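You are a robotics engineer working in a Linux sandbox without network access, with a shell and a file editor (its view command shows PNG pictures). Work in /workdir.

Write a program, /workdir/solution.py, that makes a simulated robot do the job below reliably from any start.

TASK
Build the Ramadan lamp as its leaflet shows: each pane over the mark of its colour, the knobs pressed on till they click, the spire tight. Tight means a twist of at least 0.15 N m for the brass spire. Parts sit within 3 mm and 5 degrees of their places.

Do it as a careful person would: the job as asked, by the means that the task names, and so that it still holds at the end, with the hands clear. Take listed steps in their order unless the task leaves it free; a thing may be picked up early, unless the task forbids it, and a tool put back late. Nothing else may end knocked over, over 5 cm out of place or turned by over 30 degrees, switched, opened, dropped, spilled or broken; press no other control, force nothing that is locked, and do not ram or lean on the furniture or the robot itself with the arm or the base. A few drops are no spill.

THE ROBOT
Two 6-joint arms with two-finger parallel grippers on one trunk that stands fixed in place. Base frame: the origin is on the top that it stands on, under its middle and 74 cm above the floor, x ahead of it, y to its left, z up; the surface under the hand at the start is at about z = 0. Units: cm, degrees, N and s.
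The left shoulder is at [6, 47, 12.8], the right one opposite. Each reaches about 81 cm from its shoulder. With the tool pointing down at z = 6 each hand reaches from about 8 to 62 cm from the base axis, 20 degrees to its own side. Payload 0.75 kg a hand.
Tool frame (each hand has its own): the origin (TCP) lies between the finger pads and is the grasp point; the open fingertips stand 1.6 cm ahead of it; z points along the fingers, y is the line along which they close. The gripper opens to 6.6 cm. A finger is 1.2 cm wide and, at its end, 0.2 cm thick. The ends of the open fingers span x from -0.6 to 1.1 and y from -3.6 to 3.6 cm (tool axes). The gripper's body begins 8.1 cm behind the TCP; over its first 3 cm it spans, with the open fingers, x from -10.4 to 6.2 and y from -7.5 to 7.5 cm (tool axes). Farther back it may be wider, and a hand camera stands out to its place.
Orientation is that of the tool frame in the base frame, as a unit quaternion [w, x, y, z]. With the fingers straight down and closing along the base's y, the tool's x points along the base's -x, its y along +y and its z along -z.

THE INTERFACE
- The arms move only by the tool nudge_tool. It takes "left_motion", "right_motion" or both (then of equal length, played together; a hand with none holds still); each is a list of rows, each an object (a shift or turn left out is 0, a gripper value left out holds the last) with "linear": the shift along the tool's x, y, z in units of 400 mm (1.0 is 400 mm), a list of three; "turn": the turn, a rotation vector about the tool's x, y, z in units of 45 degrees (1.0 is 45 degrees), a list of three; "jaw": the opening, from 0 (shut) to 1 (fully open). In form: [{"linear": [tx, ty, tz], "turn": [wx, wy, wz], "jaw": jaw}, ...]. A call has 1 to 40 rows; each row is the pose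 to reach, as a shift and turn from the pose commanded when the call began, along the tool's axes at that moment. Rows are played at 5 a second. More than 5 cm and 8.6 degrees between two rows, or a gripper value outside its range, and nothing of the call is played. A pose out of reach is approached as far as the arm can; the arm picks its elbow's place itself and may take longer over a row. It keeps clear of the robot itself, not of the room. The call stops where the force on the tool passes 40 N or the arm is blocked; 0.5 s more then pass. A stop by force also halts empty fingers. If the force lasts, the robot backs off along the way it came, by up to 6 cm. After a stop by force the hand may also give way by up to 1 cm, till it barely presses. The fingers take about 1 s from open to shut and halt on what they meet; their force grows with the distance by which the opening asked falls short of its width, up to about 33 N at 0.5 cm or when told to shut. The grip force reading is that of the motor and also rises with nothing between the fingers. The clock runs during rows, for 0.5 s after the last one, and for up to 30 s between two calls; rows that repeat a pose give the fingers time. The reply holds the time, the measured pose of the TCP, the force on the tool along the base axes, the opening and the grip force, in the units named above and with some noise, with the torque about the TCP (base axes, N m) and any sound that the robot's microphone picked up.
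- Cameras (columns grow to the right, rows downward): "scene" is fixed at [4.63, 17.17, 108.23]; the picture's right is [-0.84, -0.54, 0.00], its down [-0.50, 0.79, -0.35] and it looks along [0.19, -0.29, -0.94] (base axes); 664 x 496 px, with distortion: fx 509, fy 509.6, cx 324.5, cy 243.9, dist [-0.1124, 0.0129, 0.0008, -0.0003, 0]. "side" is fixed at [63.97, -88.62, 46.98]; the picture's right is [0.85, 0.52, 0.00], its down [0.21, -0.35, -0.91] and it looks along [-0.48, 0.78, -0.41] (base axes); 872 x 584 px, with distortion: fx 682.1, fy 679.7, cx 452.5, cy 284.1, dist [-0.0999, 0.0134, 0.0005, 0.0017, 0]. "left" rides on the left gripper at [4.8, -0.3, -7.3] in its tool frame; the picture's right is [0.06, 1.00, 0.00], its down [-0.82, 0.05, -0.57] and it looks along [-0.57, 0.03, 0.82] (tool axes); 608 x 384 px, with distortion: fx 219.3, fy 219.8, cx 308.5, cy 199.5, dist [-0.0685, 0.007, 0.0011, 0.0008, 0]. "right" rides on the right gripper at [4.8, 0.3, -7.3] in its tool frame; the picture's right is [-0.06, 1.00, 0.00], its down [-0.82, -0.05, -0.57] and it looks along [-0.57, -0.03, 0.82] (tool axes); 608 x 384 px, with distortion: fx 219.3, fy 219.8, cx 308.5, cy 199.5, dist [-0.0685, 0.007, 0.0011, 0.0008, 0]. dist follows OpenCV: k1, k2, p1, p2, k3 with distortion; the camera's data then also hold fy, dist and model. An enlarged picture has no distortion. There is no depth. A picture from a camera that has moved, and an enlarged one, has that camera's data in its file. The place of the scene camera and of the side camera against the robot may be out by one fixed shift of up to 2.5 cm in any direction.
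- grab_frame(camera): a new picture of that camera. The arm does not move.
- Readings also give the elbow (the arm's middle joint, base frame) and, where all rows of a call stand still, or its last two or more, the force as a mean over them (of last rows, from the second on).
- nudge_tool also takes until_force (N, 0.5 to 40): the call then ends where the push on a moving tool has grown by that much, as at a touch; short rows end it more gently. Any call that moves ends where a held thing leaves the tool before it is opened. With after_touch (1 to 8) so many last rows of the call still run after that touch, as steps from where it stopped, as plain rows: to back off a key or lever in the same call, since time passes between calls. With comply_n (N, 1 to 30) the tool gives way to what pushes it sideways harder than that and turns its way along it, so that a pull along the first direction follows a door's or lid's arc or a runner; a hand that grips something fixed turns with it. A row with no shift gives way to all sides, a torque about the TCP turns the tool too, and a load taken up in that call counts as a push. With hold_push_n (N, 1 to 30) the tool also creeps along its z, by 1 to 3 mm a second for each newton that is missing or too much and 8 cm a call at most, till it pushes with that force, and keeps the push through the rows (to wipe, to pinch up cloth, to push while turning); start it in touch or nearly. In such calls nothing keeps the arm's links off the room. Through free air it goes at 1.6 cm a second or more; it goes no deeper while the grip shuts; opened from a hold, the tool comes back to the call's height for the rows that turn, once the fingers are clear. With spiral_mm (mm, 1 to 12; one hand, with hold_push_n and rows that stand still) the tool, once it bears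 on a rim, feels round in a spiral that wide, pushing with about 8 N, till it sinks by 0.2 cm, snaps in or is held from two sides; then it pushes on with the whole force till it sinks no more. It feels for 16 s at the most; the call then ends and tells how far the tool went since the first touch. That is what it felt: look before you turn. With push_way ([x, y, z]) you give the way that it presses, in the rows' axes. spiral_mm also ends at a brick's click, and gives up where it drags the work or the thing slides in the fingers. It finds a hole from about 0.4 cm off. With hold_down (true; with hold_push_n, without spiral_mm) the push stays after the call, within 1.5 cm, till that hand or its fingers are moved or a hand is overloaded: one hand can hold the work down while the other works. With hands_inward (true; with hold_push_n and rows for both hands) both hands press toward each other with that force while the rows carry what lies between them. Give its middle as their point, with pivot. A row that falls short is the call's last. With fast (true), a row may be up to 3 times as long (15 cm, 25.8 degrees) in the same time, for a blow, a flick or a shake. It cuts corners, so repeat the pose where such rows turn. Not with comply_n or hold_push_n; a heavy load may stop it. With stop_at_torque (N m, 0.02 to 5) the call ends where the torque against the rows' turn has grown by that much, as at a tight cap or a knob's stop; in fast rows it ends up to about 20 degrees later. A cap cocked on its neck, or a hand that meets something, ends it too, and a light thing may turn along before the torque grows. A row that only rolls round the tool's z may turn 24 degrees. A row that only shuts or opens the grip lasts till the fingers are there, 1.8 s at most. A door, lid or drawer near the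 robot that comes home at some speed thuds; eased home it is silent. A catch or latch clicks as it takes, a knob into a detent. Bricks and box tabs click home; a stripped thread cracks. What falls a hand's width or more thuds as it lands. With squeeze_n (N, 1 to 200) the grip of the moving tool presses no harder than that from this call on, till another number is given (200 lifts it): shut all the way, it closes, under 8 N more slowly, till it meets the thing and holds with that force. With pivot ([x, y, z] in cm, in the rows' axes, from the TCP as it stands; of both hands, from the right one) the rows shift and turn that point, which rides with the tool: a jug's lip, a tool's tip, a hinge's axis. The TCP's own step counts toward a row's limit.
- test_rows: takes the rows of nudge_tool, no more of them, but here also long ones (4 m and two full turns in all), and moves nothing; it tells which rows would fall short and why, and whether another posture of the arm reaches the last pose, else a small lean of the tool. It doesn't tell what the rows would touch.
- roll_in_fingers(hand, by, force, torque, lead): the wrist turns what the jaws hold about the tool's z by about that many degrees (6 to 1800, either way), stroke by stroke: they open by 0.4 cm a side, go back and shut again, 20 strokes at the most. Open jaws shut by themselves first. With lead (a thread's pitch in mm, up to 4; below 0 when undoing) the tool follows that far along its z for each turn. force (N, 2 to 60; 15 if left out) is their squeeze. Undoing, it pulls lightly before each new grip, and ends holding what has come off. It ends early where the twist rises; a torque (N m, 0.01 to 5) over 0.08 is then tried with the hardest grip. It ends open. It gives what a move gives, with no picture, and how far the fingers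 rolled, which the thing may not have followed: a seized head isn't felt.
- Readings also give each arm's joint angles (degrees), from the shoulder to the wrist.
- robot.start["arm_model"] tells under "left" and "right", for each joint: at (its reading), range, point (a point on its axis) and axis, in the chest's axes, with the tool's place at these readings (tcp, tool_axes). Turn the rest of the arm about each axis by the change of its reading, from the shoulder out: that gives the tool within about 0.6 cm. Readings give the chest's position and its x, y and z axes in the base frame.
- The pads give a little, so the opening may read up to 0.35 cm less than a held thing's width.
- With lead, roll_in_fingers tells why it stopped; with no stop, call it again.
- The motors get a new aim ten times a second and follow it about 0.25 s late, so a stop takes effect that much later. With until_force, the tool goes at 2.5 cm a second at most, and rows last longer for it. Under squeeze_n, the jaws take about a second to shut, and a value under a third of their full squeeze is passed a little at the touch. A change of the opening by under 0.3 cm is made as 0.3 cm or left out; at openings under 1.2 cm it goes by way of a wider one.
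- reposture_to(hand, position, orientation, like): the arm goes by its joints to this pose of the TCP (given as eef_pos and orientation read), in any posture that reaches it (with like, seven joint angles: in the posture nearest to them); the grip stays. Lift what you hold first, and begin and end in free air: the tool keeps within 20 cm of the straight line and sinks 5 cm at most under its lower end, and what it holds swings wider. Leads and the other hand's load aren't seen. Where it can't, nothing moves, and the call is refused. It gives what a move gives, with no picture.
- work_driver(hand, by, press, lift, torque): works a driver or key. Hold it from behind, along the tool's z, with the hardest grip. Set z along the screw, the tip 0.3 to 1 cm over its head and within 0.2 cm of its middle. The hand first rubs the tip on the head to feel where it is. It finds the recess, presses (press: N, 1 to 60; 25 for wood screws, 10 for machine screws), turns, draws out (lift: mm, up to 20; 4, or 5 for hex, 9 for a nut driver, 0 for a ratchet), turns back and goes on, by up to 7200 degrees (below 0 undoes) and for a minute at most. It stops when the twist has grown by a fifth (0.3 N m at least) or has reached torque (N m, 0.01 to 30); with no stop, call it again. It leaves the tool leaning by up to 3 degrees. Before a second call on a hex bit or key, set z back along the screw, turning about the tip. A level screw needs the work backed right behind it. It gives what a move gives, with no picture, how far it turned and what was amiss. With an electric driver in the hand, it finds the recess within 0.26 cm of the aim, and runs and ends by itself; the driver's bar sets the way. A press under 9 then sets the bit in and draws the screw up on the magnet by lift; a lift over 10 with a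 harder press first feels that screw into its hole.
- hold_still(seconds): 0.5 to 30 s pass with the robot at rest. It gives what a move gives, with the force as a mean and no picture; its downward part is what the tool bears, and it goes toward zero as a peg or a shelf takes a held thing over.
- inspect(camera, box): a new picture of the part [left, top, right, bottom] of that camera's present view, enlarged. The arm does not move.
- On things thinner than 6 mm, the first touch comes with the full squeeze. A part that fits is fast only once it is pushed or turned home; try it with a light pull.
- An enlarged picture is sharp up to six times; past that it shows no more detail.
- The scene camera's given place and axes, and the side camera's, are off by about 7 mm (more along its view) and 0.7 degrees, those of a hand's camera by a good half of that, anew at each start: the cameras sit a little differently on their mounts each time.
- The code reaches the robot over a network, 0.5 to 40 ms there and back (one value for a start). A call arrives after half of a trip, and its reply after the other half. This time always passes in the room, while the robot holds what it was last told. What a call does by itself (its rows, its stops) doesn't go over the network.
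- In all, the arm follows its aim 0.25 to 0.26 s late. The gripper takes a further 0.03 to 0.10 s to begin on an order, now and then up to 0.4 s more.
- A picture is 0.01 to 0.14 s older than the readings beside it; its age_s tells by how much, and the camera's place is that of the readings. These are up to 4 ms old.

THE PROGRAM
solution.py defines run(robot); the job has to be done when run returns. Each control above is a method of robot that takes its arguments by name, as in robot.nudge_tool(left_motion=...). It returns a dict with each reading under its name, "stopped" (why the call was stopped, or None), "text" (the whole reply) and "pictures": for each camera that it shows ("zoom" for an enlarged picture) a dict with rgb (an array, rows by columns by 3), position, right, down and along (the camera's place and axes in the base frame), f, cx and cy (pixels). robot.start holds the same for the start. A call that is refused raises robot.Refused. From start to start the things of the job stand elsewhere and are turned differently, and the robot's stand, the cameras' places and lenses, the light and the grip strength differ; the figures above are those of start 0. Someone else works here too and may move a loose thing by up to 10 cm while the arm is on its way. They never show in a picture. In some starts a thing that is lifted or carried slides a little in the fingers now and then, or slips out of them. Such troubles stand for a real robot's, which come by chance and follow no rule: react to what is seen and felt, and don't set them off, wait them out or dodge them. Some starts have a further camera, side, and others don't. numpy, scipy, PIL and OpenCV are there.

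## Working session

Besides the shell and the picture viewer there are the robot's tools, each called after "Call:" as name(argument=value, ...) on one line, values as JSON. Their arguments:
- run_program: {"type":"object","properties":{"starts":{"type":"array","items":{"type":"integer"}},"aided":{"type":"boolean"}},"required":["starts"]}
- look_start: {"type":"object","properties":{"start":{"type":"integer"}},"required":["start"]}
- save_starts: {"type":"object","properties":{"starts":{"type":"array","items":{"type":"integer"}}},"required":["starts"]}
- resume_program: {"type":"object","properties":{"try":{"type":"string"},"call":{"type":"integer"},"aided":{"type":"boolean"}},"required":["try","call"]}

Start 0 reads:
time_s: 0.0
left_eef_pos: [28.77, 1.97, 23.0]
left_orientation: [-0.004, 0.003, 1.0, 0.008]
left_wrist_force: [-0.2, 0.0, 0.3]
left_wrist_torque: [-0.04, 0.0, 0.01]
left_gripper_width: 6.59
left_gripper_force: 0.1
left_joint angles: [63.2, 35.4, 0.0, 36.8, 0.0, 108.8, 62.8]
left_elbow: [16.0, 27.19, 33.83]
right_eef_pos: [34.03, -24.2, 25.84]
right_orientation: [-0.003, -0.002, 1.0, -0.004]
right_wrist_force: [-0.8, 0.6, 0.3]
right_wrist_torque: [0.0, 0.02, -0.02]
right_gripper_width: 6.59
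right_gripper_force: 0.1
right_joint angles: [39.2, 1.1, 0.0, 82.9, -0.1, 96.7, 38.9]
right_elbow: [11.09, -42.9, 42.7]
chest position: [0.01, 0.01, 12.81]
chest axes: [[1.0, -0.0002, 0.0], [0.0002, 1.0, 0.0], [0.0, 0.0, 1.0]]
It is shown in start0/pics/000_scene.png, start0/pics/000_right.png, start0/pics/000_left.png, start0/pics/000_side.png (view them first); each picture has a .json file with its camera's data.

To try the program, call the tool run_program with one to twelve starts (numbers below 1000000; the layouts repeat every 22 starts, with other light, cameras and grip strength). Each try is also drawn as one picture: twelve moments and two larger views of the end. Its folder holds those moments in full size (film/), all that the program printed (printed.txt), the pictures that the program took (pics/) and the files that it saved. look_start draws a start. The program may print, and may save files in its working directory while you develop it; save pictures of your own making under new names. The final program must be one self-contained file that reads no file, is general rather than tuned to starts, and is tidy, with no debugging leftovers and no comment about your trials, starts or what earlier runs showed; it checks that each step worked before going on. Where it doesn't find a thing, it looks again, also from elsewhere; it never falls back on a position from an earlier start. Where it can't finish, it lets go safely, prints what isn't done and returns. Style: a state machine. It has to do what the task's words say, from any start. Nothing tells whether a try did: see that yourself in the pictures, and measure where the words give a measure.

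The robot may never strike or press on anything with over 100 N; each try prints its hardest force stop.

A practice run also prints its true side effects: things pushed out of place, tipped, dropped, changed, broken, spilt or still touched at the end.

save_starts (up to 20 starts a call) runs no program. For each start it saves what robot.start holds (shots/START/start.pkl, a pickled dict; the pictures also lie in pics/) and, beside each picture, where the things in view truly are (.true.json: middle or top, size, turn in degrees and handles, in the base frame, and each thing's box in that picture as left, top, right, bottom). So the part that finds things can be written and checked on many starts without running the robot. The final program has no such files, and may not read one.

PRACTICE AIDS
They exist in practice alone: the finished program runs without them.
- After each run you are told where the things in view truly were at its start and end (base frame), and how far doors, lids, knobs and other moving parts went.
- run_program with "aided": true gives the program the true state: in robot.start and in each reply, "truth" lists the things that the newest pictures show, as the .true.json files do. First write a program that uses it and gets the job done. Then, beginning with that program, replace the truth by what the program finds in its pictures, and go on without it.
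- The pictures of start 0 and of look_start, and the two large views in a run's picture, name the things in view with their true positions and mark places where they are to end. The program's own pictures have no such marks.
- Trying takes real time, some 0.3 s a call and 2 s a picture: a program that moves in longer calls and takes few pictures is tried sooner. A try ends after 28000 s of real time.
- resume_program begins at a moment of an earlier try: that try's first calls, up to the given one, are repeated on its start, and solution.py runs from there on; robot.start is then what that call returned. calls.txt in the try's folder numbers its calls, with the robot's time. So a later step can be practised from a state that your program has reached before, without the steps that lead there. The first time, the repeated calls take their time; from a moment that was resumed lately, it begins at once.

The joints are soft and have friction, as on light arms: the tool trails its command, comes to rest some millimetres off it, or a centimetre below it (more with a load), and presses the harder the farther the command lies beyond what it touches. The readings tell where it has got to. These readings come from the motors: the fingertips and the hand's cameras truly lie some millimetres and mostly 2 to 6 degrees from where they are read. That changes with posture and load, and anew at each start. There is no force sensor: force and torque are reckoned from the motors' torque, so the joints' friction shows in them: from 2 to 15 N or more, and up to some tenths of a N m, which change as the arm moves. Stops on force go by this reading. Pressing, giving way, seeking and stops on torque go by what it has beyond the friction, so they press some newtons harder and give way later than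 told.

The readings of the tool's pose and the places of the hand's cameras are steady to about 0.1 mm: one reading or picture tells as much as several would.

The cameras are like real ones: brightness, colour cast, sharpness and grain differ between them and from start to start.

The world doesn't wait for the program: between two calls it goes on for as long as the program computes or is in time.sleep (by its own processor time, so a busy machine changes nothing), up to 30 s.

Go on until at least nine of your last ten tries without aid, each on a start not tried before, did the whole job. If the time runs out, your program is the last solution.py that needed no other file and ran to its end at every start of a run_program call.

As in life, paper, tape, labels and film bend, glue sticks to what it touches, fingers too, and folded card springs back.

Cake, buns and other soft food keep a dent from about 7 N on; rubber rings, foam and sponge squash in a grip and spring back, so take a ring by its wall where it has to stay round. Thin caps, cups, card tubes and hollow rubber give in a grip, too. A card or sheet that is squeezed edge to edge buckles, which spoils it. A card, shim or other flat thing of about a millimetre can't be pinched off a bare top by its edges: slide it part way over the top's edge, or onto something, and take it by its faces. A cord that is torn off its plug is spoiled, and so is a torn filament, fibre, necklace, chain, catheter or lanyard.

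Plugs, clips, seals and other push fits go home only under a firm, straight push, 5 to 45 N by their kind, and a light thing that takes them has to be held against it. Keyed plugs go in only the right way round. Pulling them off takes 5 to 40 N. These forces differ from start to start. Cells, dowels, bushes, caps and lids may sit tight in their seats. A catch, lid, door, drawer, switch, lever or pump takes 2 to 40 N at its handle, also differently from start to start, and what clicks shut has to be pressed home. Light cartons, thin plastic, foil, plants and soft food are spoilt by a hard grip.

```bash
cd /workdir; ls -laR . | head -50; for f in start0/pics/*.json; do echo $f; cat $f; echo; done; nproc; free -g; python3 -V
```

```text
.:
total 16
drwxr-xr-x  4 agent agent 4096 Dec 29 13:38 .
drwxr-xr-x 22 root  root  4096 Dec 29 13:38 ..
drwxr-xr-x  2 agent agent 4096 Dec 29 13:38 pics
drwxr-xr-x  3 agent agent 4096 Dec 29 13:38 start0

./pics:
total 8
drwxr-xr-x 2 agent agent 4096 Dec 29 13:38 .
drwxr-xr-x 4 agent agent 4096 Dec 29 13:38 ..

./start0:
total 12
drwxr-xr-x 3 agent agent 4096 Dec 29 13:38 .
drwxr-xr-x 4 agent agent 4096 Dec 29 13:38 ..
drwxr-xr-x 2 agent agent 4096 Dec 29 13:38 pics

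./start0/pics:
total 1768
drwxr-xr-x 2 agent agent   4096 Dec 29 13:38 .
drwxr-xr-x 3 agent agent   4096 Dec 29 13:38 ..
-rw-r--r-- 1 agent agent    270 Jan  1  1970 000_left.json
-rw-r--r-- 1 agent agent 289267 Jan  1  1970 000_left.png
-rw-r--r-- 1 agent agent    274 Jan  1  1970 000_right.json
-rw-r--r-- 1 agent agent 351963 Jan  1  1970 000_right.png
-rw-r--r-- 1 agent agent    274 Jan  1  1970 000_scene.json
-rw-r--r-- 1 agent agent 453031 Jan  1  1970 000_scene.png
-rw-r--r-- 1 agent agent    273 Jan  1  1970 000_side.json
-rw-r--r-- 1 agent agent 685149 Jan  1  1970 000_side.png
start0/pics/000_left.json
{"position": [23.95, 1.62, 30.36], "right": [-0.0541, 0.9984, 0.0171], "down": [0.8217, 0.0348, 0.5689], "along": [0.5673, 0.0448, -0.8222], "f": 219.3, "cx": 308.5, "cy": 199.5, "fy": 219.8, "dist": [-0.0685, 0.007, 0.0011, 0.0008, 0], "model": "radial", "age_s": 0.05}
start0/pics/000_right.json
{"position": [29.36, -23.77, 33.2], "right": [0.0561, 0.9984, -0.0084], "down": [0.8214, -0.0413, 0.5688], "along": [0.5675, -0.0388, -0.8224], "f": 219.3, "cx": 308.5, "cy": 199.5, "fy": 219.8, "dist": [-0.0685, 0.007, 0.0011, 0.0008, 0], "model": "radial", "age_s": 0.024}
start0/pics/000_scene.json
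{"position": [4.63, 17.17, 108.23], "right": [-0.8449, -0.535, 0.0], "down": [-0.5019, 0.7925, -0.3464], "along": [0.1853, -0.2927, -0.9381], "f": 509.0, "cx": 324.5, "cy": 243.9, "fy": 509.6, "dist": [-0.1124, 0.0129, 0.0008, -0.0003, 0], "model": "radial", "age_s": 0.037}
start0/pics/000_side.json
{"position": [63.97, -88.62, 46.98], "right": [0.8543, 0.5198, 0.0], "down": [0.2108, -0.3464, -0.9141], "along": [-0.4752, 0.7809, -0.4055], "f": 682.1, "cx": 452.5, "cy": 284.1, "fy": 679.7, "dist": [-0.0999, 0.0134, 0.0005, 0.0017, 0], "model": "radial", "age_s": 0.045}
2
               total        used        free      shared  buff/cache   available
Mem:               3           0           3           0           0           3
Swap:              0           0           0
Python 3.13.15
```

View /workdir/start0/pics/000_scene.png

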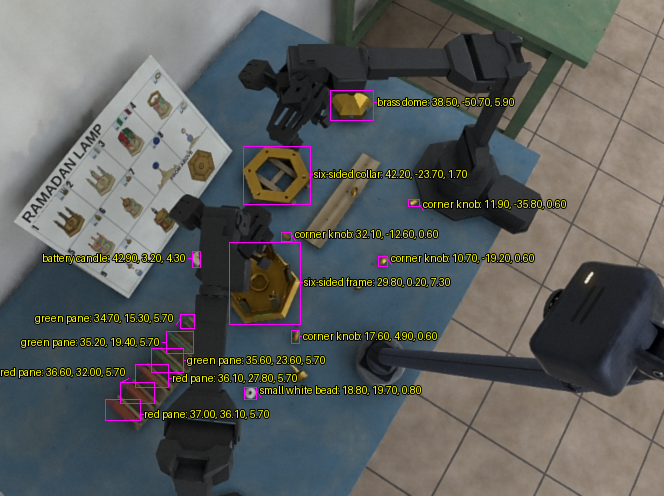

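View /workdir/start0/pics/000_right.png

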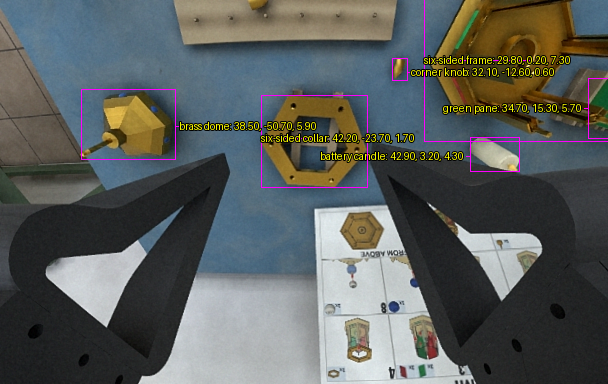

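View /workdir/start0/pics/000_left.png

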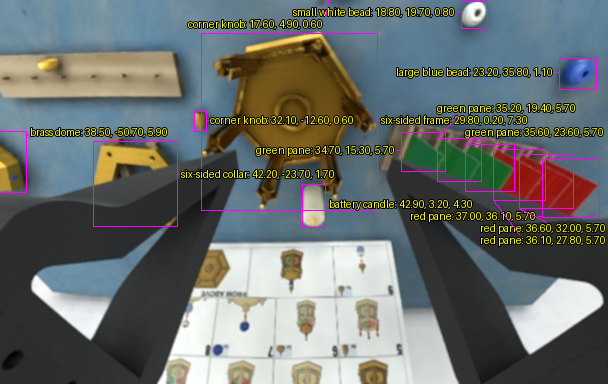

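View /workdir/start0/pics/000_side.png

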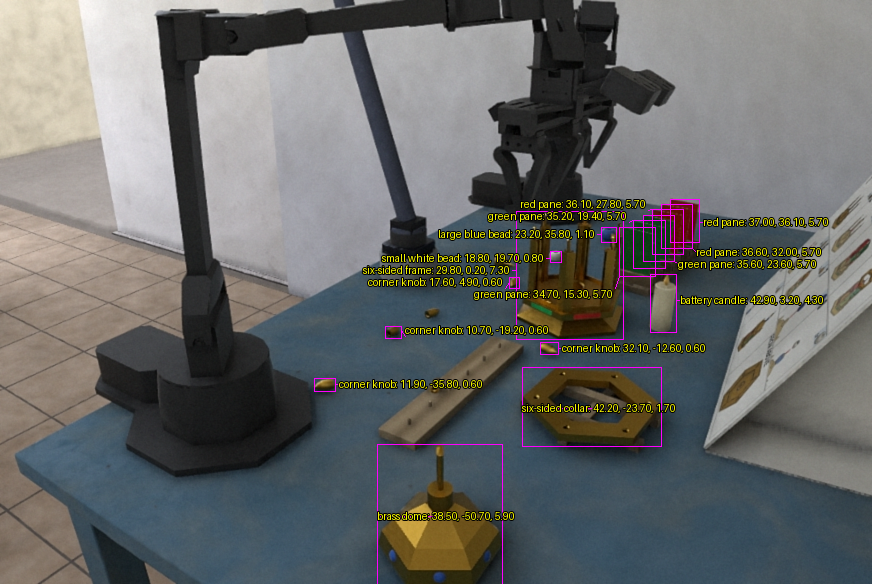

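Call:
save_starts(starts=[0,1,2,3,4,5,6,7,8,9,10,11])

```text
shots/0: start.pkl, pics/000_scene.true.json, pics/000_right.true.json, pics/000_left.true.json, pics/000_side.true.json
shots/1: start.pkl, pics/000_scene.true.json, pics/000_right.true.json, pics/000_left.true.json, pics/000_side.true.json
shots/2: start.pkl, pics/000_scene.true.json, pics/000_right.true.json, pics/000_left.true.json, pics/000_side.true.json
shots/3: start.pkl, pics/000_scene.true.json, pics/000_right.true.json, pics/000_left.true.json, pics/000_side.true.json
shots/4: start.pkl, pics/000_scene.true.json, pics/000_right.true.json, pics/000_left.true.json, pics/000_side.true.json
shots/5: start.pkl, pics/000_scene.true.json, pics/000_right.true.json, pics/000_left.true.json, pics/000_side.true.json
shots/6: start.pkl, pics/000_scene.true.json, pics/000_right.true.json, pics/000_left.true.json, pics/000_side.true.json
shots/7: start.pkl, pics/000_scene.true.json, pics/000_right.true.json, pics/000_left.true.json, pics/000_side.true.json
shots/8: start.pkl, pics/000_scene.true.json, pics/000_right.true.json, pics/000_left.true.json, pics/000_side.true.json
shots/9: start.pkl, pics/000_scene.true.json, pics/000_right.true.json, pics/000_left.true.json, pics/000_side.true.json
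shots/10: start.pkl, pics/000_scene.true.json, pics/000_right.true.json, pics/000_left.true.json, pics/000_side.true.json
shots/11: start.pkl, pics/000_scene.true.json, pics/000_right.true.json, pics/000_left.true.json, pics/000_side.true.json
```

```bash
cd /workdir; cat > solution.py <<'E'
def run(robot):
    print(robot.start.keys())
    print(robot.start["text"])
    print(robot.start["arm_model"])
    print(robot.start.get("truth"))
    r=robot.inspect(camera="scene", box=[10,50,240,300])
    print(r["text"])
    print({k:v for k,v in r["pictures"]["zoom"].items() if k!="rgb"}, r["pictures"]["zoom"]["rgb"].shape)
    robot.inspect(camera="scene", box=[10,150,130,270])
    robot.inspect(camera="scene", box=[70,100,190,220])
    robot.inspect(camera="scene", box=[120,50,240,200])
    robot.inspect(camera="right", box=[310,200,608,384])
    robot.inspect(camera="left", box=[150,230,420,384])
    robot.inspect(camera="left", box=[190,20,390,220])
    robot.inspect(camera="side", box=[490,180,720,360])
    robot.inspect(camera="side", box=[360,320,680,584])
E
```

```text
(no output)
```

Call:
run_program(starts=[0], aided=true)

```text
start 0: the program ran to its end; ended at 0 s after 9 calls; force stops 0; side effects: none; picture: runs/002_start0/film.png
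truly, at the start (base frame, cm): six-sided frame middle [29.8, 0.2, 7.3], turned -79.0 degrees; battery candle middle [42.9, 3.2, 4.3], turned 54.0 degrees; red pane middle [37.0, 36.1, 5.7], turned -6.0 degrees; green pane middle [35.6, 23.6, 5.7], turned -6.0 degrees; red pane middle [36.6, 32.0, 5.7], turned -6.0 degrees; green pane middle [35.2, 19.4, 5.7], turned -6.0 degrees; red pane middle [36.1, 27.8, 5.7], turned -6.0 degrees; green pane middle [34.7, 15.3, 5.7], turned -6.0 degrees; six-sided collar middle [42.2, -23.7, 1.7], turned -95.0 degrees; brass dome middle [38.5, -50.7, 5.9], turned 92.0 degrees; large blue bead middle [23.2, 35.8, 1.1], turned -105.0 degrees; small white bead middle [18.8, 19.7, 0.8], turned 31.0 degrees; corner knob middle [11.9, -35.8, 0.6], turned 147.0 degrees; corner knob middle [17.6, 4.9, 0.6], turned -168.0 degrees; corner knob middle [10.7, -19.2, 0.6], turned -5.0 degrees; corner knob middle [32.1, -12.6, 0.6], turned -102.0 degrees
truly, at the end (base frame, cm): six-sided frame middle [29.8, 0.2, 7.3], turned -79.0 degrees; battery candle middle [42.9, 3.2, 4.3], turned 54.0 degrees; red pane middle [37.0, 36.1, 5.7], turned -6.0 degrees; green pane middle [35.6, 23.6, 5.7], turned -6.0 degrees; red pane middle [36.6, 32.0, 5.7], turned -6.0 degrees; green pane middle [35.2, 19.4, 5.7], turned -6.0 degrees; red pane middle [36.1, 27.8, 5.7], turned -6.0 degrees; green pane middle [34.7, 15.3, 5.7], turned -6.0 degrees; six-sided collar middle [42.2, -23.7, 1.7], turned -95.0 degrees; brass dome middle [38.5, -50.7, 5.9], turned 92.0 degrees; large blue bead middle [23.2, 35.8, 1.1], turned -105.0 degrees; small white bead middle [18.8, 19.7, 0.8], turned 31.0 degrees; corner knob middle [11.9, -35.8, 0.6], turned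 147.0 degrees; corner knob middle [17.6, 4.9, 0.6], turned -168.0 degrees; corner knob middle [10.7, -19.2, 0.6], turned -5.0 degrees; corner knob middle [32.1, -12.6, 0.6], turned -102.0 degrees
 'tool_axes': [[-1.0, -0.0041, 0.0076], [-0.0042, 0.9999, -0.0092], [-0.0076, -0.0092, -0.9999]]}}
[{'name': 'six-sided frame', 'centre': [29.8, 0.2, 7.3], 'size': [17.1, 14.8, 14.6], 'yaw': -79.0, 'tilt': 0, 'foot_top_z': [0.0, 14.6]}, {'name': 'battery candle', 'centre': [42.9, 3.2, 4.3], 'size': [3.0, 3.0, 8.6], 'yaw': 54.0, 'tilt': 0, 'foot_top_z': [0.0, 8.6]}, {'name': 'red pane', 'centre': [37.0, 36.1, 5.7], 'size': [5.4, 0.3, 9.0], 'yaw': -6.0, 'tilt': 0, 'foot_top_z': [1.2, 10.2]}, {'name': 'green pane', 'centre': [35.6, 23.6, 5.7], 'size': [5.4, 0.3, 9.0], 'yaw': -6.0, 'tilt': 0, 'foot_top_z': [1.2, 10.2]}, {'name': 'red pane', 'centre': [36.6, 32.0, 5.7], 'size': [5.4, 0.3, 9.0], 'yaw': -6.0, 'tilt': 0, 'foot_top_z': [1.2, 10.2]}, {'name': 'green pane', 'centre': [35.2, 19.4, 5.7], 'size': [5.4, 0.3, 9.0], 'yaw': -6.0, 'tilt': 0, 'foot_top_z': [1.2, 10.2]}, {'name': 'red pane', 'centre': [36.1, 27.8, 5.7], 'size': [5.4, 0.3, 9.0], 'yaw': -6.0, 'tilt': 0, 'foot_top_z': [1.2, 10.2]}, {'name': 'green pane', 'centre': [34.7, 15.3, 5.7], 'size': [5.4, 0.3, 9.0], 'yaw': -6.0, 'tilt': 0, 'foot_top_z': [1.2, 10.2]}, {'name': 'six-sided collar', 'centre': [42.2, -23.7, 1.7], 'size': [15.9, 13.8, 1.0], 'yaw': -95.0, 'tilt': 0, 'foot_top_z': [1.2, 2.2]}, {'name': 'brass dome', 'centre': [38.5, -50.7, 5.9], 'size': [11.1, 9.6, 11.7], 'yaw': 92.0, 'tilt': 0, 'foot_top_z': [0.0, 11.7]}, {'name': 'large blue bead', 'centre': [23.2, 35.8, 1.1], 'size': [3.0, 2.9, 2.2], 'yaw': -105.0, 'tilt': 0, 'foot_top_z': [0.0, 2.2]}, {'name': 'small white bead', 'centre': [18.8, 19.7, 0.8], 'size':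 [2.2, 2.1, 1.6], 'yaw': 31.0, 'tilt': 0, 'foot_top_z': [0.0, 1.6]}, {'name': 'corner knob', 'centre': [11.9, -35.8, 0.6], 'size': [1.3, 1.3, 2.4], 'yaw': 147.0, 'tilt': 90, 'foot_top_z': [-0.2, 1.4]}, {'name': 'corner knob', 'centre': [17.6, 4.9, 0.6], 'size': [1.3, 1.3, 2.4], 'yaw': -168.0, 'tilt': 90, 'foot_top_z': [-0.2, 1.4]}, {'name': 'corner knob', 'centre': [10.7, -19.2, 0.6], 'size': [1.3, 1.3, 2.4], 'yaw': -5.0, 'tilt': 90, 'foot_top_z': [-0.2, 1.4]}, {'name': 'corner knob', 'centre': [32.1, -12.6, 0.6], 'size': [1.3, 1.3, 2.4], 'yaw': -102.0, 'tilt': 90, 'foot_top_z': [-0.2, 1.4]}]
1.88 times; it has an f, cx and cy of its own
{'position': array([  4.63,  17.17, 108.23]), 'right': array([-0.8449, -0.535 ,  0.    ]), 'down': array([-0.5019,  0.7925, -0.3464]), 'along': array([ 0.1853, -0.2927, -0.9381]), 'f': 954.6, 'cx': 702.6, 'cy': 388.1, 'age_s': 0.021} (498, 664, 3)
```

```bash
cd /workdir; ls -R runs/002_start0 | head -60; cat runs/002_start0/printed.txt | head -60; cat runs/002_start0/calls.txt; cat shots/0/pics/000_scene.true.json
```

```text
runs/002_start0:
calls.txt
film
film.png
pics
printed.txt
solution.py

runs/002_start0/film:
00_0s.png
01_0s.png
02_0s.png
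03_0s.png
04_0s.png
05_0s.png
06_0s.png
07_0s.png
08_0s.png
09_0s.png
10_0s.png
11_0s.png

runs/002_start0/pics:
000_left.json
000_left.png
000_right.json
000_right.png
000_scene.json
000_scene.png
000_side.json
000_side.png
001_zoom.json
001_zoom.png
002_zoom.json
002_zoom.png
003_zoom.json
003_zoom.png
004_zoom.json
004_zoom.png
005_zoom.json
005_zoom.png
006_zoom.json
006_zoom.png
007_zoom.json
007_zoom.png
008_zoom.json
008_zoom.png
009_zoom.json
009_zoom.png
dict_keys(['stopped', 'text', 'time_s', 'left_eef_pos', 'left_orientation', 'left_wrist_force', 'left_wrist_torque', 'left_gripper_width', 'left_gripper_force', 'left_joint angles', 'left_elbow', 'right_eef_pos', 'right_orientation', 'right_wrist_force', 'right_wrist_torque', 'right_gripper_width', 'right_gripper_force', 'right_joint angles', 'right_elbow', 'chest position', 'chest axes', 'truth', 'pictures', 'arm_model'])
time_s: 0.0
left_eef_pos: [28.77, 1.97, 23.0]
left_orientation: [-0.004, 0.003, 1.0, 0.008]
left_wrist_force: [-0.2, 0.0, 0.3]
left_wrist_torque: [-0.04, 0.0, 0.01]
left_gripper_width: 6.59
left_gripper_force: 0.1
left_joint angles: [63.2, 35.4, 0.0, 36.8, 0.0, 108.8, 62.8]
left_elbow: [16.0, 27.19, 33.83]
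right_eef_pos: [34.03, -24.2, 25.84]
right_orientation: [-0.003, -0.002, 1.0, -0.004]
right_wrist_force: [-0.8, 0.6, 0.3]
right_wrist_torque: [0.0, 0.02, -0.02]
right_gripper_width: 6.59
right_gripper_force: 0.1
right_joint angles: [39.2, 1.1, 0.0, 82.9, -0.1, 96.7, 38.9]
right_elbow: [11.09, -42.9, 42.7]
chest position: [0.01, 0.01, 12.81]
chest axes: [[1.0, -0.0002, 0.0], [0.0002, 1.0, 0.0], [0.0, 0.0, 1.0]]
{'left': {'at': [63.17, 35.42, 0.0, 36.75, 0.04, 108.83, 62.84], 'range': [[-175.0, 175.0], [-104.0, 70.0], [0.0, 0.0], [2.0, 178.0], [-175.0, 175.0], [-105.0, 126.0], [-175.0, 175.0]], 'point': [[6.0, 47.0, -4.8], [6.0, 47.0, 0.0], [6.0, 47.0, 0.0], [16.04, 27.15, 21.0], [24.63, 10.16, 27.12], [28.92, 1.67, 30.18], [28.84, 1.83, 19.71]], 'axis': [[0.0, 0.0, -1.0], [0.8924, 0.4513, 0.0], [0.0, 0.0, 0.0], [0.8924, 0.4513, 0.0], [-0.4296, 0.8495, -0.3062], [0.8925, 0.4511, -0.0006], [0.0084, -0.0153, 0.9998]], 'slides': [False, False, False, False, False, False, False], 'tcp': [28.76, 1.97, 10.21], 'tool_axes': [[-1.0, 0.0052, 0.0077], [0.0053, 0.9999, 0.0153], [-0.0076, 0.0153, -0.9999]]}, 'right': {'at': [39.2, 1.12, 0.0, 82.87, -0.11, 96.72, 38.9], 'range': [[-175.0, 175.0], [-104.0, 70.0], [0.0, 0.0], [2.0, 178.0], [-175.0, 175.0], [-105.0, 126.0], [-175.0, 175.0]], 'point': [[6.0, -47.0, -4.8], [6.0, -47.0, 0.0], [6.0, -47.0, 0.0], [11.07, -42.87, 29.88], [26.48, -30.3, 31.98], [34.19, -24.01, 33.02], [34.1, -24.11, 22.55]], 'axis': [[0.0, 0.0, 1.0], [-0.632, 0.775, 0.0], [0.0, 0.0, 0.0], [-0.632, 0.775, 0.0], [0.7707, 0.6285, 0.1047], [-0.6318, 0.7751, -0.0019], [-0.0084, -0.0092, -0.9999]], 'slides': [False, False, False, False, False, False, False], 'tcp': [34.03, -24.19, 13.05], 'tool_axes': [[-1.0, -0.0041, 0.0076], [-0.0042, 0.9999, -0.0092], [-0.0076, -0.0092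, -0.9999]]}}
[{'name': 'six-sided frame', 'centre': [29.8, 0.2, 7.3], 'size': [17.1, 14.8, 14.6], 'yaw': -79.0, 'tilt': 0, 'foot_top_z': [0.0, 14.6]}, {'name': 'battery candle', 'centre': [42.9, 3.2, 4.3], 'size': [3.0, 3.0, 8.6], 'yaw': 54.0, 'tilt': 0, 'foot_top_z': [0.0, 8.6]}, {'name': 'red pane', 'centre': [37.0, 36.1, 5.7], 'size': [5.4, 0.3, 9.0], 'yaw': -6.0, 'tilt': 0, 'foot_top_z': [1.2, 10.2]}, {'name': 'green pane', 'centre': [35.6, 23.6, 5.7], 'size': [5.4, 0.3, 9.0], 'yaw': -6.0, 'tilt': 0, 'foot_top_z': [1.2, 10.2]}, {'name': 'red pane', 'centre': [36.6, 32.0, 5.7], 'size': [5.4, 0.3, 9.0], 'yaw': -6.0, 'tilt': 0, 'foot_top_z': [1.2, 10.2]}, {'name': 'green pane', 'centre': [35.2, 19.4, 5.7], 'size': [5.4, 0.3, 9.0], 'yaw': -6.0, 'tilt': 0, 'foot_top_z': [1.2, 10.2]}, {'name': 'red pane', 'centre': [36.1, 27.8, 5.7], 'size': [5.4, 0.3, 9.0], 'yaw': -6.0, 'tilt': 0, 'foot_top_z': [1.2, 10.2]}, {'name': 'green pane', 'centre': [34.7, 15.3, 5.7], 'size': [5.4, 0.3, 9.0], 'yaw': -6.0, 'tilt': 0, 'foot_top_z': [1.2, 10.2]}, {'name': 'six-sided collar', 'centre': [42.2, -23.7, 1.7], 'size': [15.9, 13.8, 1.0], 'yaw': -95.0, 'tilt': 0, 'foot_top_z': [1.2, 2.2]}, {'name': 'brass dome', 'centre': [38.5, -50.7, 5.9], 'size': [11.1, 9.6, 11.7], 'yaw': 92.0, 'tilt': 0, 'foot_top_z': [0.0, 11.7]}, {'name': 'large blue bead', 'centre': [23.2, 35.8, 1.1], 'size': [3.0, 2.9, 2.2], 'yaw': -105.0, 'tilt': 0, 'foot_top_z': [0.0, 2.2]}, {'name': 'small white bead', 'centre': [18.8, 19.7, 0.8], 'size': [2.2, 2.1, 1.6], 'yaw': 31.0, 'tilt': 0, 'foot_top_z': [0.0, 1.6]}, {'name': 'corner knob', 'centre': [11.9, -35.8, 0.6], 'size': [1.3, 1.3, 2.4], 'yaw': 147.0, 'tilt': 90, 'foot_top_z': [-0.2, 1.4]}, {'name': 'corner knob', 'centre': [17.6, 4.9, 0.6], 'size': [1.3, 1.3, 2.4], 'yaw':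 -168.0, 'tilt': 90, 'foot_top_z': [-0.2, 1.4]}, {'name': 'corner knob', 'centre': [10.7, -19.2, 0.6], 'size': [1.3, 1.3, 2.4], 'yaw': -5.0, 'tilt': 90, 'foot_top_z': [-0.2, 1.4]}, {'name': 'corner knob', 'centre': [32.1, -12.6, 0.6], 'size': [1.3, 1.3, 2.4], 'yaw': -102.0, 'tilt': 90, 'foot_top_z': [-0.2, 1.4]}]
1.88 times; it has an f, cx and cy of its own
{'position': array([  4.63,  17.17, 108.23]), 'right': array([-0.8449, -0.535 ,  0.    ]), 'down': array([-0.5019,  0.7925, -0.3464]), 'along': array([ 0.1853, -0.2927, -0.9381]), 'f': 954.6, 'cx': 702.6, 'cy': 388.1, 'age_s': 0.021} (498, 664, 3)
1 0.1 s inspect
2 0.1 s inspect
3 0.1 s inspect
4 0.1 s inspect
5 0.1 s inspect
6 0.1 s inspect
7 0.1 s inspect
8 0.1 s inspect
9 0.2 s inspect
{"time_s": 0.0, "things": [{"name": "six-sided frame", "centre": [29.8, 0.2, 7.3], "size": [17.1, 14.8, 14.6], "yaw": -79.0, "tilt": 0, "foot_top_z": [0.0, 14.6], "box": [229, 242, 300, 324]}, {"name": "battery candle", "centre": [42.9, 3.2, 4.3], "size": [3.0, 3.0, 8.6], "yaw": 54.0, "tilt": 0, "foot_top_z": [0.0, 8.6], "box": [192, 251, 200, 267]}, {"name": "red pane", "centre": [37.0, 36.1, 5.7], "size": [5.4, 0.3, 9.0], "yaw": -6.0, "tilt": 0, "foot_top_z": [1.2, 10.2], "box": [105, 399, 140, 420]}, {"name": "green pane", "centre": [35.6, 23.6, 5.7], "size": [5.4, 0.3, 9.0], "yaw": -6.0, "tilt": 0, "foot_top_z": [1.2, 10.2], "box": [151, 348, 183, 372]}, {"name": "red pane", "centre": [36.6, 32.0, 5.7], "size": [5.4, 0.3, 9.0], "yaw": -6.0, "tilt": 0, "foot_top_z": [1.2, 10.2], "box": [120, 382, 154, 403]}, {"name": "green pane", "centre": [35.2, 19.4, 5.7], "size": [5.4, 0.3, 9.0], "yaw": -6.0, "tilt": 0, "foot_top_z": [1.2, 10.2], "box": [166, 331, 193, 353]}, {"name": "red pane", "centre": [36.1, 27.8, 5.7], "size": [5.4, 0.3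, 9.0], "yaw": -6.0, "tilt": 0, "foot_top_z": [1.2, 10.2], "box": [135, 364, 168, 387]}, {"name": "green pane", "centre": [34.7, 15.3, 5.7], "size": [5.4, 0.3, 9.0], "yaw": -6.0, "tilt": 0, "foot_top_z": [1.2, 10.2], "box": [180, 314, 194, 328]}, {"name": "six-sided collar", "centre": [42.2, -23.7, 1.7], "size": [15.9, 13.8, 1.0], "yaw": -95.0, "tilt": 0, "foot_top_z": [1.2, 2.2], "box": [243, 146, 310, 204]}, {"name": "brass dome", "centre": [38.5, -50.7, 5.9], "size": [11.1, 9.6, 11.7], "yaw": 92.0, "tilt": 0, "foot_top_z": [0.0, 11.7], "box": [330, 90, 373, 120]}, {"name": "large blue bead", "centre": [23.2, 35.8, 1.1], "size": [3.0, 2.9, 2.2], "yaw": -105.0, "tilt": 0, "foot_top_z": [0.0, 2.2]}, {"name": "small white bead", "centre": [18.8, 19.7, 0.8], "size": [2.2, 2.1, 1.6], "yaw": 31.0, "tilt": 0, "foot_top_z": [0.0, 1.6], "box": [244, 387, 256, 399]}, {"name": "corner knob", "centre": [11.9, -35.8, 0.6], "size": [1.3, 1.3, 2.4], "yaw": 147.0, "tilt": 90, "foot_top_z": [-0.2, 1.4], "box": [408, 199, 419, 206]}, {"name": "corner knob", "centre": [17.6, 4.9, 0.6], "size": [1.3, 1.3, 2.4], "yaw": -168.0, "tilt": 90, "foot_top_z": [-0.2, 1.4], "box": [291, 330, 299, 343]}, {"name": "corner knob", "centre": [10.7, -19.2, 0.6], "size": [1.3, 1.3, 2.4], "yaw": -5.0, "tilt": 90, "foot_top_z": [-0.2, 1.4], "box": [378, 256, 387, 266]}, {"name": "corner knob", "centre": [32.1, -12.6, 0.6], "size": [1.3, 1.3, 2.4], "yaw": -102.0, "tilt": 90, "foot_top_z": [-0.2, 1.4], "box": [281, 232, 291, 241]}]}
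```

View /workdir/runs/002_start0/film.png

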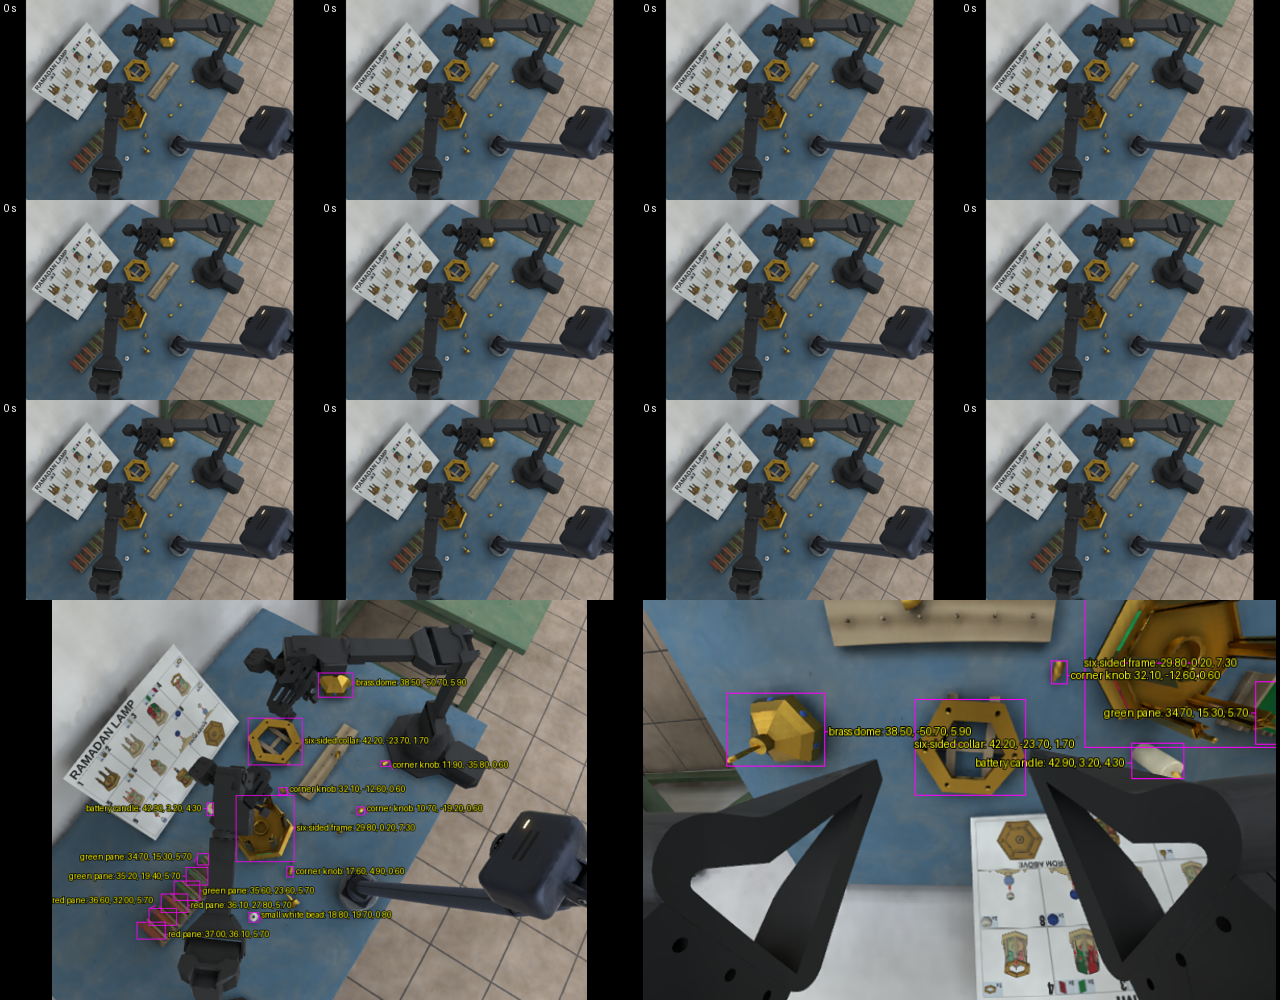

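View /workdir/runs/002_start0/pics/001_zoom.png

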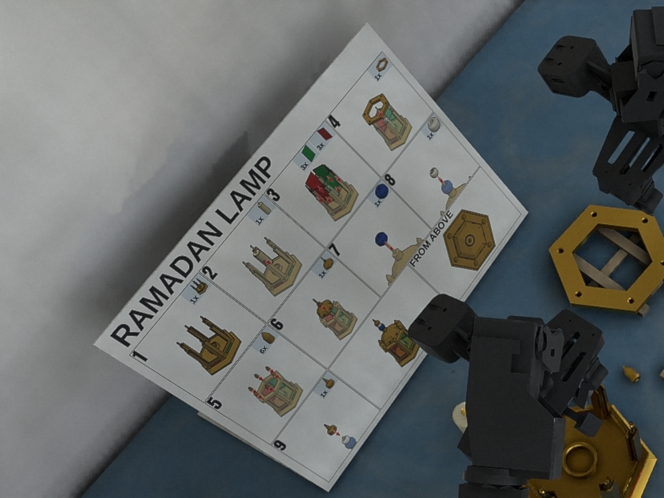

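View /workdir/runs/002_start0/pics/003_zoom.png

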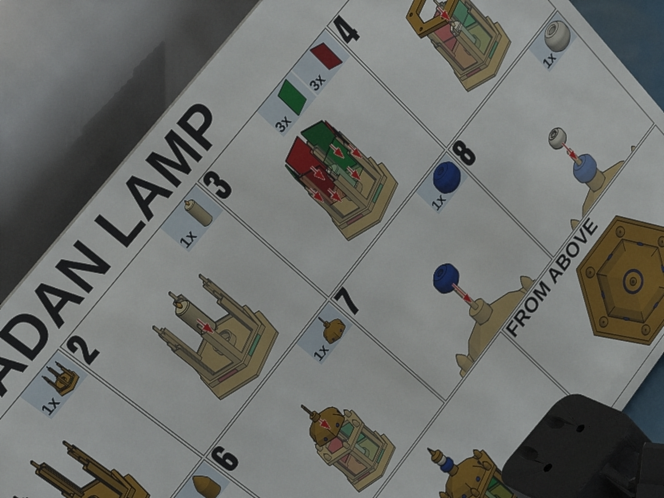

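View /workdir/runs/002_start0/pics/006_zoom.png

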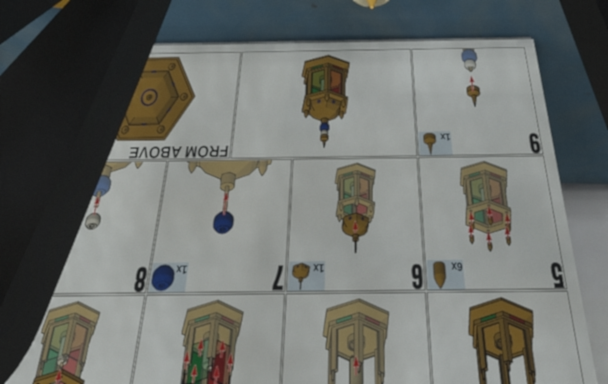

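View /workdir/runs/002_start0/pics/007_zoom.png

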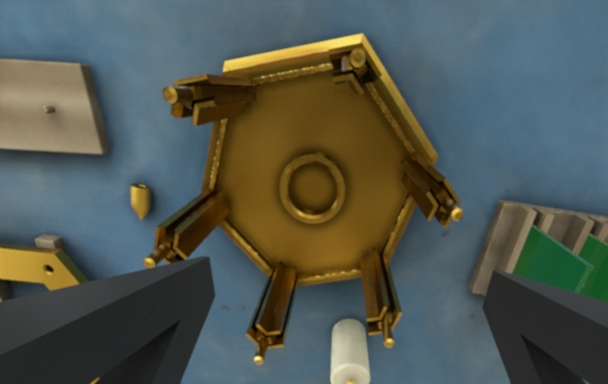

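View /workdir/runs/002_start0/pics/008_zoom.png

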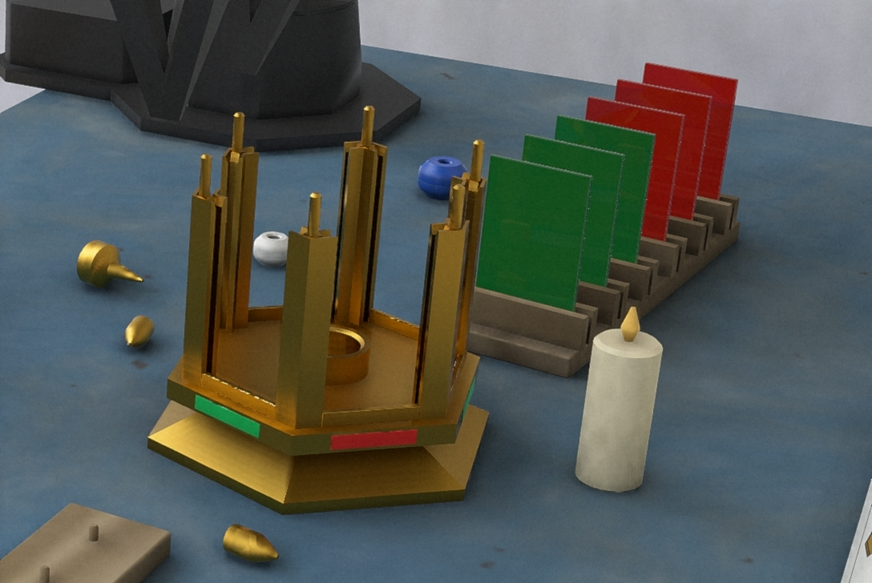

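View /workdir/runs/002_start0/pics/009_zoom.png

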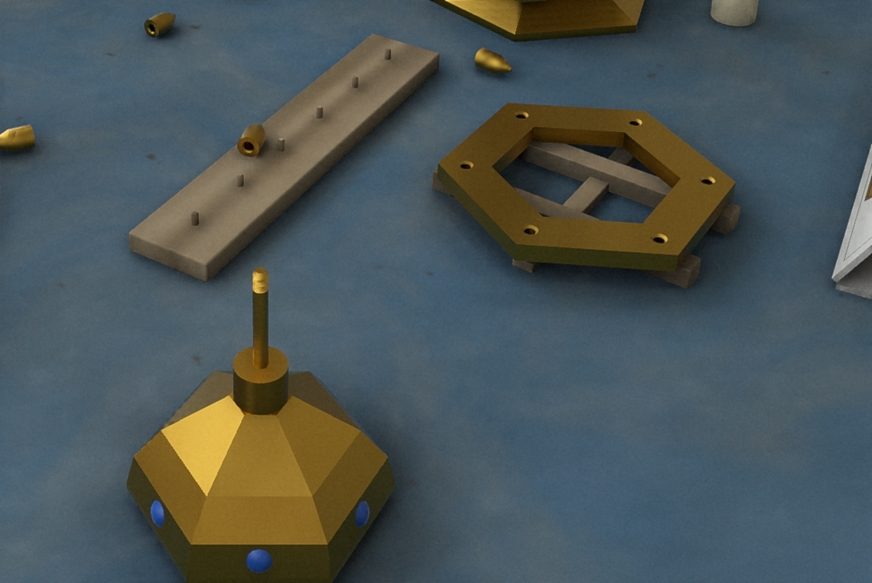

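```bash
cd /workdir; mkdir -p tmp; cat > tmp/mont.py <<'E'
import sys, cv2, numpy as np
def mont(files, out, cols=3, w=None, labels=None):
    ims=[cv2.imread(f) if isinstance(f,str) else f for f in files]
    if w is None: w=max(i.shape[1] for i in ims)
    ims=[cv2.resize(i,(w,int(round(i.shape[0]*w/i.shape[1]))),interpolation=cv2.INTER_AREA) for i in ims]
    h=max(i.shape[0] for i in ims)
    rows=(len(ims)+cols-1)//cols
    M=np.zeros((rows*h,cols*w,3),np.uint8)
    for k,i in enumerate(ims):
        r,c=divmod(k,cols); M[r*h:r*h+i.shape[0],c*w:(c+1)*w]=i
        l=labels[k] if labels else (files[k][-28:] if isinstance(files[k],str) else str(k))
        cv2.putText(M,l,(c*w+4,r*h+14),0,0.45,(0,255,255),1)
    cv2.imwrite(out,M)
if __name__=="__main__":
    mont(sys.argv[4:],sys.argv[1],int(sys.argv[2]),int(sys.argv[3]))
E
ls shots/*/pics | head -40
python3 tmp/mont.py tmp/a.png 3 664 shots/{1,2,3,4,5,6}/pics/000_scene.png
python3 tmp/mont.py tmp/b.png 3 664 shots/{7,8,9,10,11,0}/pics/000_scene.png
python3 - <<'E'
import json,pickle
for s in range(12):
    d=pickle.load(open(f'shots/{s}/start.pkl','rb'))
    print('--',s,list(d['pictures']),d['left_eef_pos'],d['right_eef_pos'],d['chest position'], d['pictures']['scene']['position'], d['pictures']['side']['position'] if 'side' in d['pictures'] else None)
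    T={}
    for c in d['pictures']:
        for t in json.load(open(f'shots/{s}/pics/000_{c}.true.json'))['things']:
            T[(t['name'],tuple(t['centre']))]=t
    if s<4:
      for k,t in T.items(): print('   ',t['name'],t['centre'],t['size'],t['yaw'],t['tilt'])
E
```

```text
shots/0/pics:
000_left.json
000_left.png
000_left.true.json
000_right.json
000_right.png
000_right.true.json
000_scene.json
000_scene.png
000_scene.true.json
000_side.json
000_side.png
000_side.true.json

shots/1/pics:
000_left.json
000_left.png
000_left.true.json
000_right.json
000_right.png
000_right.true.json
000_scene.json
000_scene.png
000_scene.true.json
000_side.json
000_side.png
000_side.true.json

shots/10/pics:
000_left.json
000_left.png
000_left.true.json
000_right.json
000_right.png
000_right.true.json
000_scene.json
000_scene.png
000_scene.true.json
000_side.json
000_side.png
-- 0 ['scene', 'right', 'left', 'side'] [28.77, 1.97, 23.0] [34.03, -24.2, 25.84] [0.01, 0.01, 12.81] [  4.63  17.17 108.23] [ 63.97 -88.62  46.98]
    six-sided frame [29.8, 0.2, 7.3] [17.1, 14.8, 14.6] -79.0 0
    battery candle [42.9, 3.2, 4.3] [3.0, 3.0, 8.6] 54.0 0
    red pane [37.0, 36.1, 5.7] [5.4, 0.3, 9.0] -6.0 0
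    green pane [35.6, 23.6, 5.7] [5.4, 0.3, 9.0] -6.0 0
    red pane [36.6, 32.0, 5.7] [5.4, 0.3, 9.0] -6.0 0
    green pane [35.2, 19.4, 5.7] [5.4, 0.3, 9.0] -6.0 0
    red pane [36.1, 27.8, 5.7] [5.4, 0.3, 9.0] -6.0 0
    green pane [34.7, 15.3, 5.7] [5.4, 0.3, 9.0] -6.0 0
    six-sided collar [42.2, -23.7, 1.7] [15.9, 13.8, 1.0] -95.0 0
    brass dome [38.5, -50.7, 5.9] [11.1, 9.6, 11.7] 92.0 0
    large blue bead [23.2, 35.8, 1.1] [3.0, 2.9, 2.2] -105.0 0
    small white bead [18.8, 19.7, 0.8] [2.2, 2.1, 1.6] 31.0 0
    corner knob [11.9, -35.8, 0.6] [1.3, 1.3, 2.4] 147.0 90
    corner knob [17.6, 4.9, 0.6] [1.3, 1.3, 2.4] -168.0 90
    corner knob [10.7, -19.2, 0.6] [1.3, 1.3, 2.4] -5.0 90
    corner knob [32.1, -12.6, 0.6] [1.3, 1.3, 2.4] -102.0 90
-- 1 ['scene', 'right', 'left', 'side'] [32.67, 13.26, 27.26] [36.1, -20.87, 23.02] [0.01, -0.03, 12.79] [  1.66  -1.43 111.64] [ 64.38 -86.91  41.83]
    six-sided frame [32.7, -1.4, 7.3] [17.1, 14.8, 14.6] -89.0 0
    battery candle [41.2, 12.9, 4.3] [3.0, 3.0, 8.6] 76.0 0
    red pane [32.1, 32.9, 5.7] [5.4, 0.3, 9.0] -3.0 0
    green pane [31.4, 20.4, 5.7] [5.4, 0.3, 9.0] -3.0 0
    red pane [31.9, 28.7, 5.7] [5.4, 0.3, 9.0] -3.0 0
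    green pane [31.1, 16.2, 5.7] [5.4, 0.3, 9.0] -3.0 0
    red pane [31.6, 24.5, 5.7] [5.4, 0.3, 9.0] -3.0 0
    green pane [30.8, 12.0, 5.7] [5.4, 0.3, 9.0] -3.0 0
    six-sided collar [40.9, -22.3, 1.7] [15.9, 13.8, 1.0] -89.0 0
    brass dome [45.0, -42.1, 5.9] [11.1, 9.6, 11.7] -14.0 0
    large blue bead [40.4, 20.1, 1.1] [3.0, 2.9, 2.2] 45.0 0
    small white bead [22.6, 10.6, 0.8] [2.2, 2.1, 1.6] 36.0 0
    corner knob [9.4, 3.6, 0.6] [1.3, 1.3, 2.4] 158.0 90
    corner knob [18.7, -4.0, 0.6] [1.3, 1.3, 2.4] -118.0 90
    corner knob [29.2, -13.2, 1.9] [1.3, 1.3, 2.4] -73.0 90
    corner knob [47.1, 4.3, 0.6] [1.3, 1.3, 2.4] 125.0 90
-- 2 ['scene', 'right', 'left', 'side'] [39.73, 46.94, 30.62] [27.82, -21.89, 31.13] [-0.0, -0.02, 12.8] [-48.07  59.8  118.26] [ 64.4  -95.32  52.07]
    six-sided frame [38.5, -11.6, 7.3] [17.1, 14.8, 14.6] 1.0 0
    battery candle [30.7, 26.2, 4.3] [3.0, 3.0, 8.6] -163.0 0
    red pane [47.5, 26.8, 5.7] [5.4, 0.3, 9.0] -20.0 0
    green pane [43.1, 15.0, 5.7] [5.4, 0.3, 9.0] -20.0 0
    red pane [46.0, 22.9, 5.7] [5.4, 0.3, 9.0] -20.0 0
    green pane [41.6, 11.0, 5.7] [5.4, 0.3, 9.0] -20.0 0
    red pane [44.6, 18.9, 5.7] [5.4, 0.3, 9.0] -20.0 0
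    green pane [40.2, 7.1, 5.7] [5.4, 0.3, 9.0] -20.0 0
    six-sided collar [40.4, -32.5, 1.7] [15.9, 13.8, 1.0] -98.0 0
    brass dome [41.6, -55.7, 5.9] [11.1, 9.6, 11.7] 108.0 0
    large blue bead [32.4, 16.5, 1.1] [3.0, 2.9, 2.2] -90.0 0
    small white bead [16.5, 14.5, 0.8] [2.2, 2.1, 1.6] -141.0 0
    corner knob [11.6, -22.3, 0.6] [1.3, 1.3, 2.4] 73.0 90
    corner knob [22.9, 1.1, 0.6] [1.3, 1.3, 2.4] -19.0 90
    corner knob [25.5, -17.1, 0.6] [1.3, 1.3, 2.4] 114.0 90
    corner knob [18.7, -11.8, 0.6] [1.3, 1.3, 2.4] -11.0 90
-- 3 ['scene', 'right', 'left', 'side'] [27.66, 8.22, 27.31] [32.81, -25.89, 29.3] [-0.01, -0.0, 12.79] [ -8.47  17.57 142.96] [-43.08  55.08  53.48]
    six-sided frame [19.8, 6.6, 7.3] [17.1, 14.8, 14.6] -28.0 0
    battery candle [9.6, 30.6, 4.3] [3.0, 3.0, 8.6] 31.0 0
    red pane [38.8, 37.1, 5.7] [5.4, 0.3, 9.0] -7.0 0
    green pane [37.3, 24.6, 5.7] [5.4, 0.3, 9.0] -7.0 0
    red pane [38.3, 33.0, 5.7] [5.4, 0.3, 9.0] -7.0 0
    green pane [36.7, 20.4, 5.7] [5.4, 0.3, 9.0] -7.0 0
    red pane [37.8, 28.8, 5.7] [5.4, 0.3, 9.0] -7.0 0
    green pane [36.2, 16.3, 5.7] [5.4, 0.3, 9.0] -7.0 0
    six-sided collar [41.5, -21.0, 1.7] [15.9, 13.8, 1.0] -90.0 0
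    brass dome [46.2, -38.0, 5.9] [11.1, 9.6, 11.7] -41.0 0
    large blue bead [42.5, 0.9, 1.1] [3.0, 2.9, 2.2] -37.0 0
    small white bead [34.4, 1.8, 0.8] [2.2, 2.1, 1.6] 53.0 0
    corner knob [12.2, -12.8, 0.6] [1.3, 1.3, 2.4] 0.0 90
    corner knob [15.5, -31.4, 1.8] [1.3, 1.3, 2.4] -86.0 90
    corner knob [26.7, -33.6, 0.6] [1.3, 1.3, 2.4] 17.0 90
    corner knob [38.9, -6.6, 0.6] [1.3, 1.3, 2.4] -49.0 90
-- 4 ['scene', 'right', 'left', 'side'] [31.2, 16.57, 23.15] [33.83, -9.91, 23.03] [0.0, 0.0, 12.8] [  5.98 -29.51 106.71] [ 54.73 -83.23  36.18]
-- 5 ['scene', 'right', 'left', 'side'] [28.87, 20.49, 29.58] [34.53, -7.47, 23.0] [-0.01, -0.01, 12.8] [ -9.08  29.89 113.08] [ 23.3  -86.14  50.03]
-- 6 ['scene', 'right', 'left', 'side'] [34.39, 7.61, 23.0] [28.53, -20.89, 30.68] [0.0, 0.02, 12.79] [  9.59   7.58 108.53] [-27.68  58.25  49.18]
-- 7 ['scene', 'right', 'left', 'side'] [35.47, 22.01, 23.1] [27.28, -9.31, 26.83] [0.02, -0.01, 12.79] [ -4.17   5.91 102.23] [ 33.67 -84.13  43.02]
-- 8 ['scene', 'right', 'left', 'side'] [27.4, 9.04, 28.56] [30.83, -17.21, 23.07] [-0.01, -0.02, 12.8] [ 21.4    0.82 111.08] [15.64 81.74 37.01]
-- 9 ['scene', 'right', 'left', 'side'] [34.45, 7.3, 22.96] [30.06, -18.45, 25.41] [-0.0, 0.02, 12.81] [ -4.97  -8.3  142.98] [ 64.52 -92.53  36.06]
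-- 10 ['scene', 'right', 'left', 'side'] [32.81, 12.94, 23.07] [31.62, -15.58, 23.14] [-0.01, -0.0, 12.8] [ 25.07   7.06 114.19] [ -52.77 -130.75   69.1 ]
-- 11 ['scene', 'right', 'left', 'side'] [30.82, 17.24, 23.1] [27.5, -8.59, 27.07] [-0.01, 0.0, 12.79] [-17.38  18.5  142.5 ] [42.08 85.66 39.77]
```

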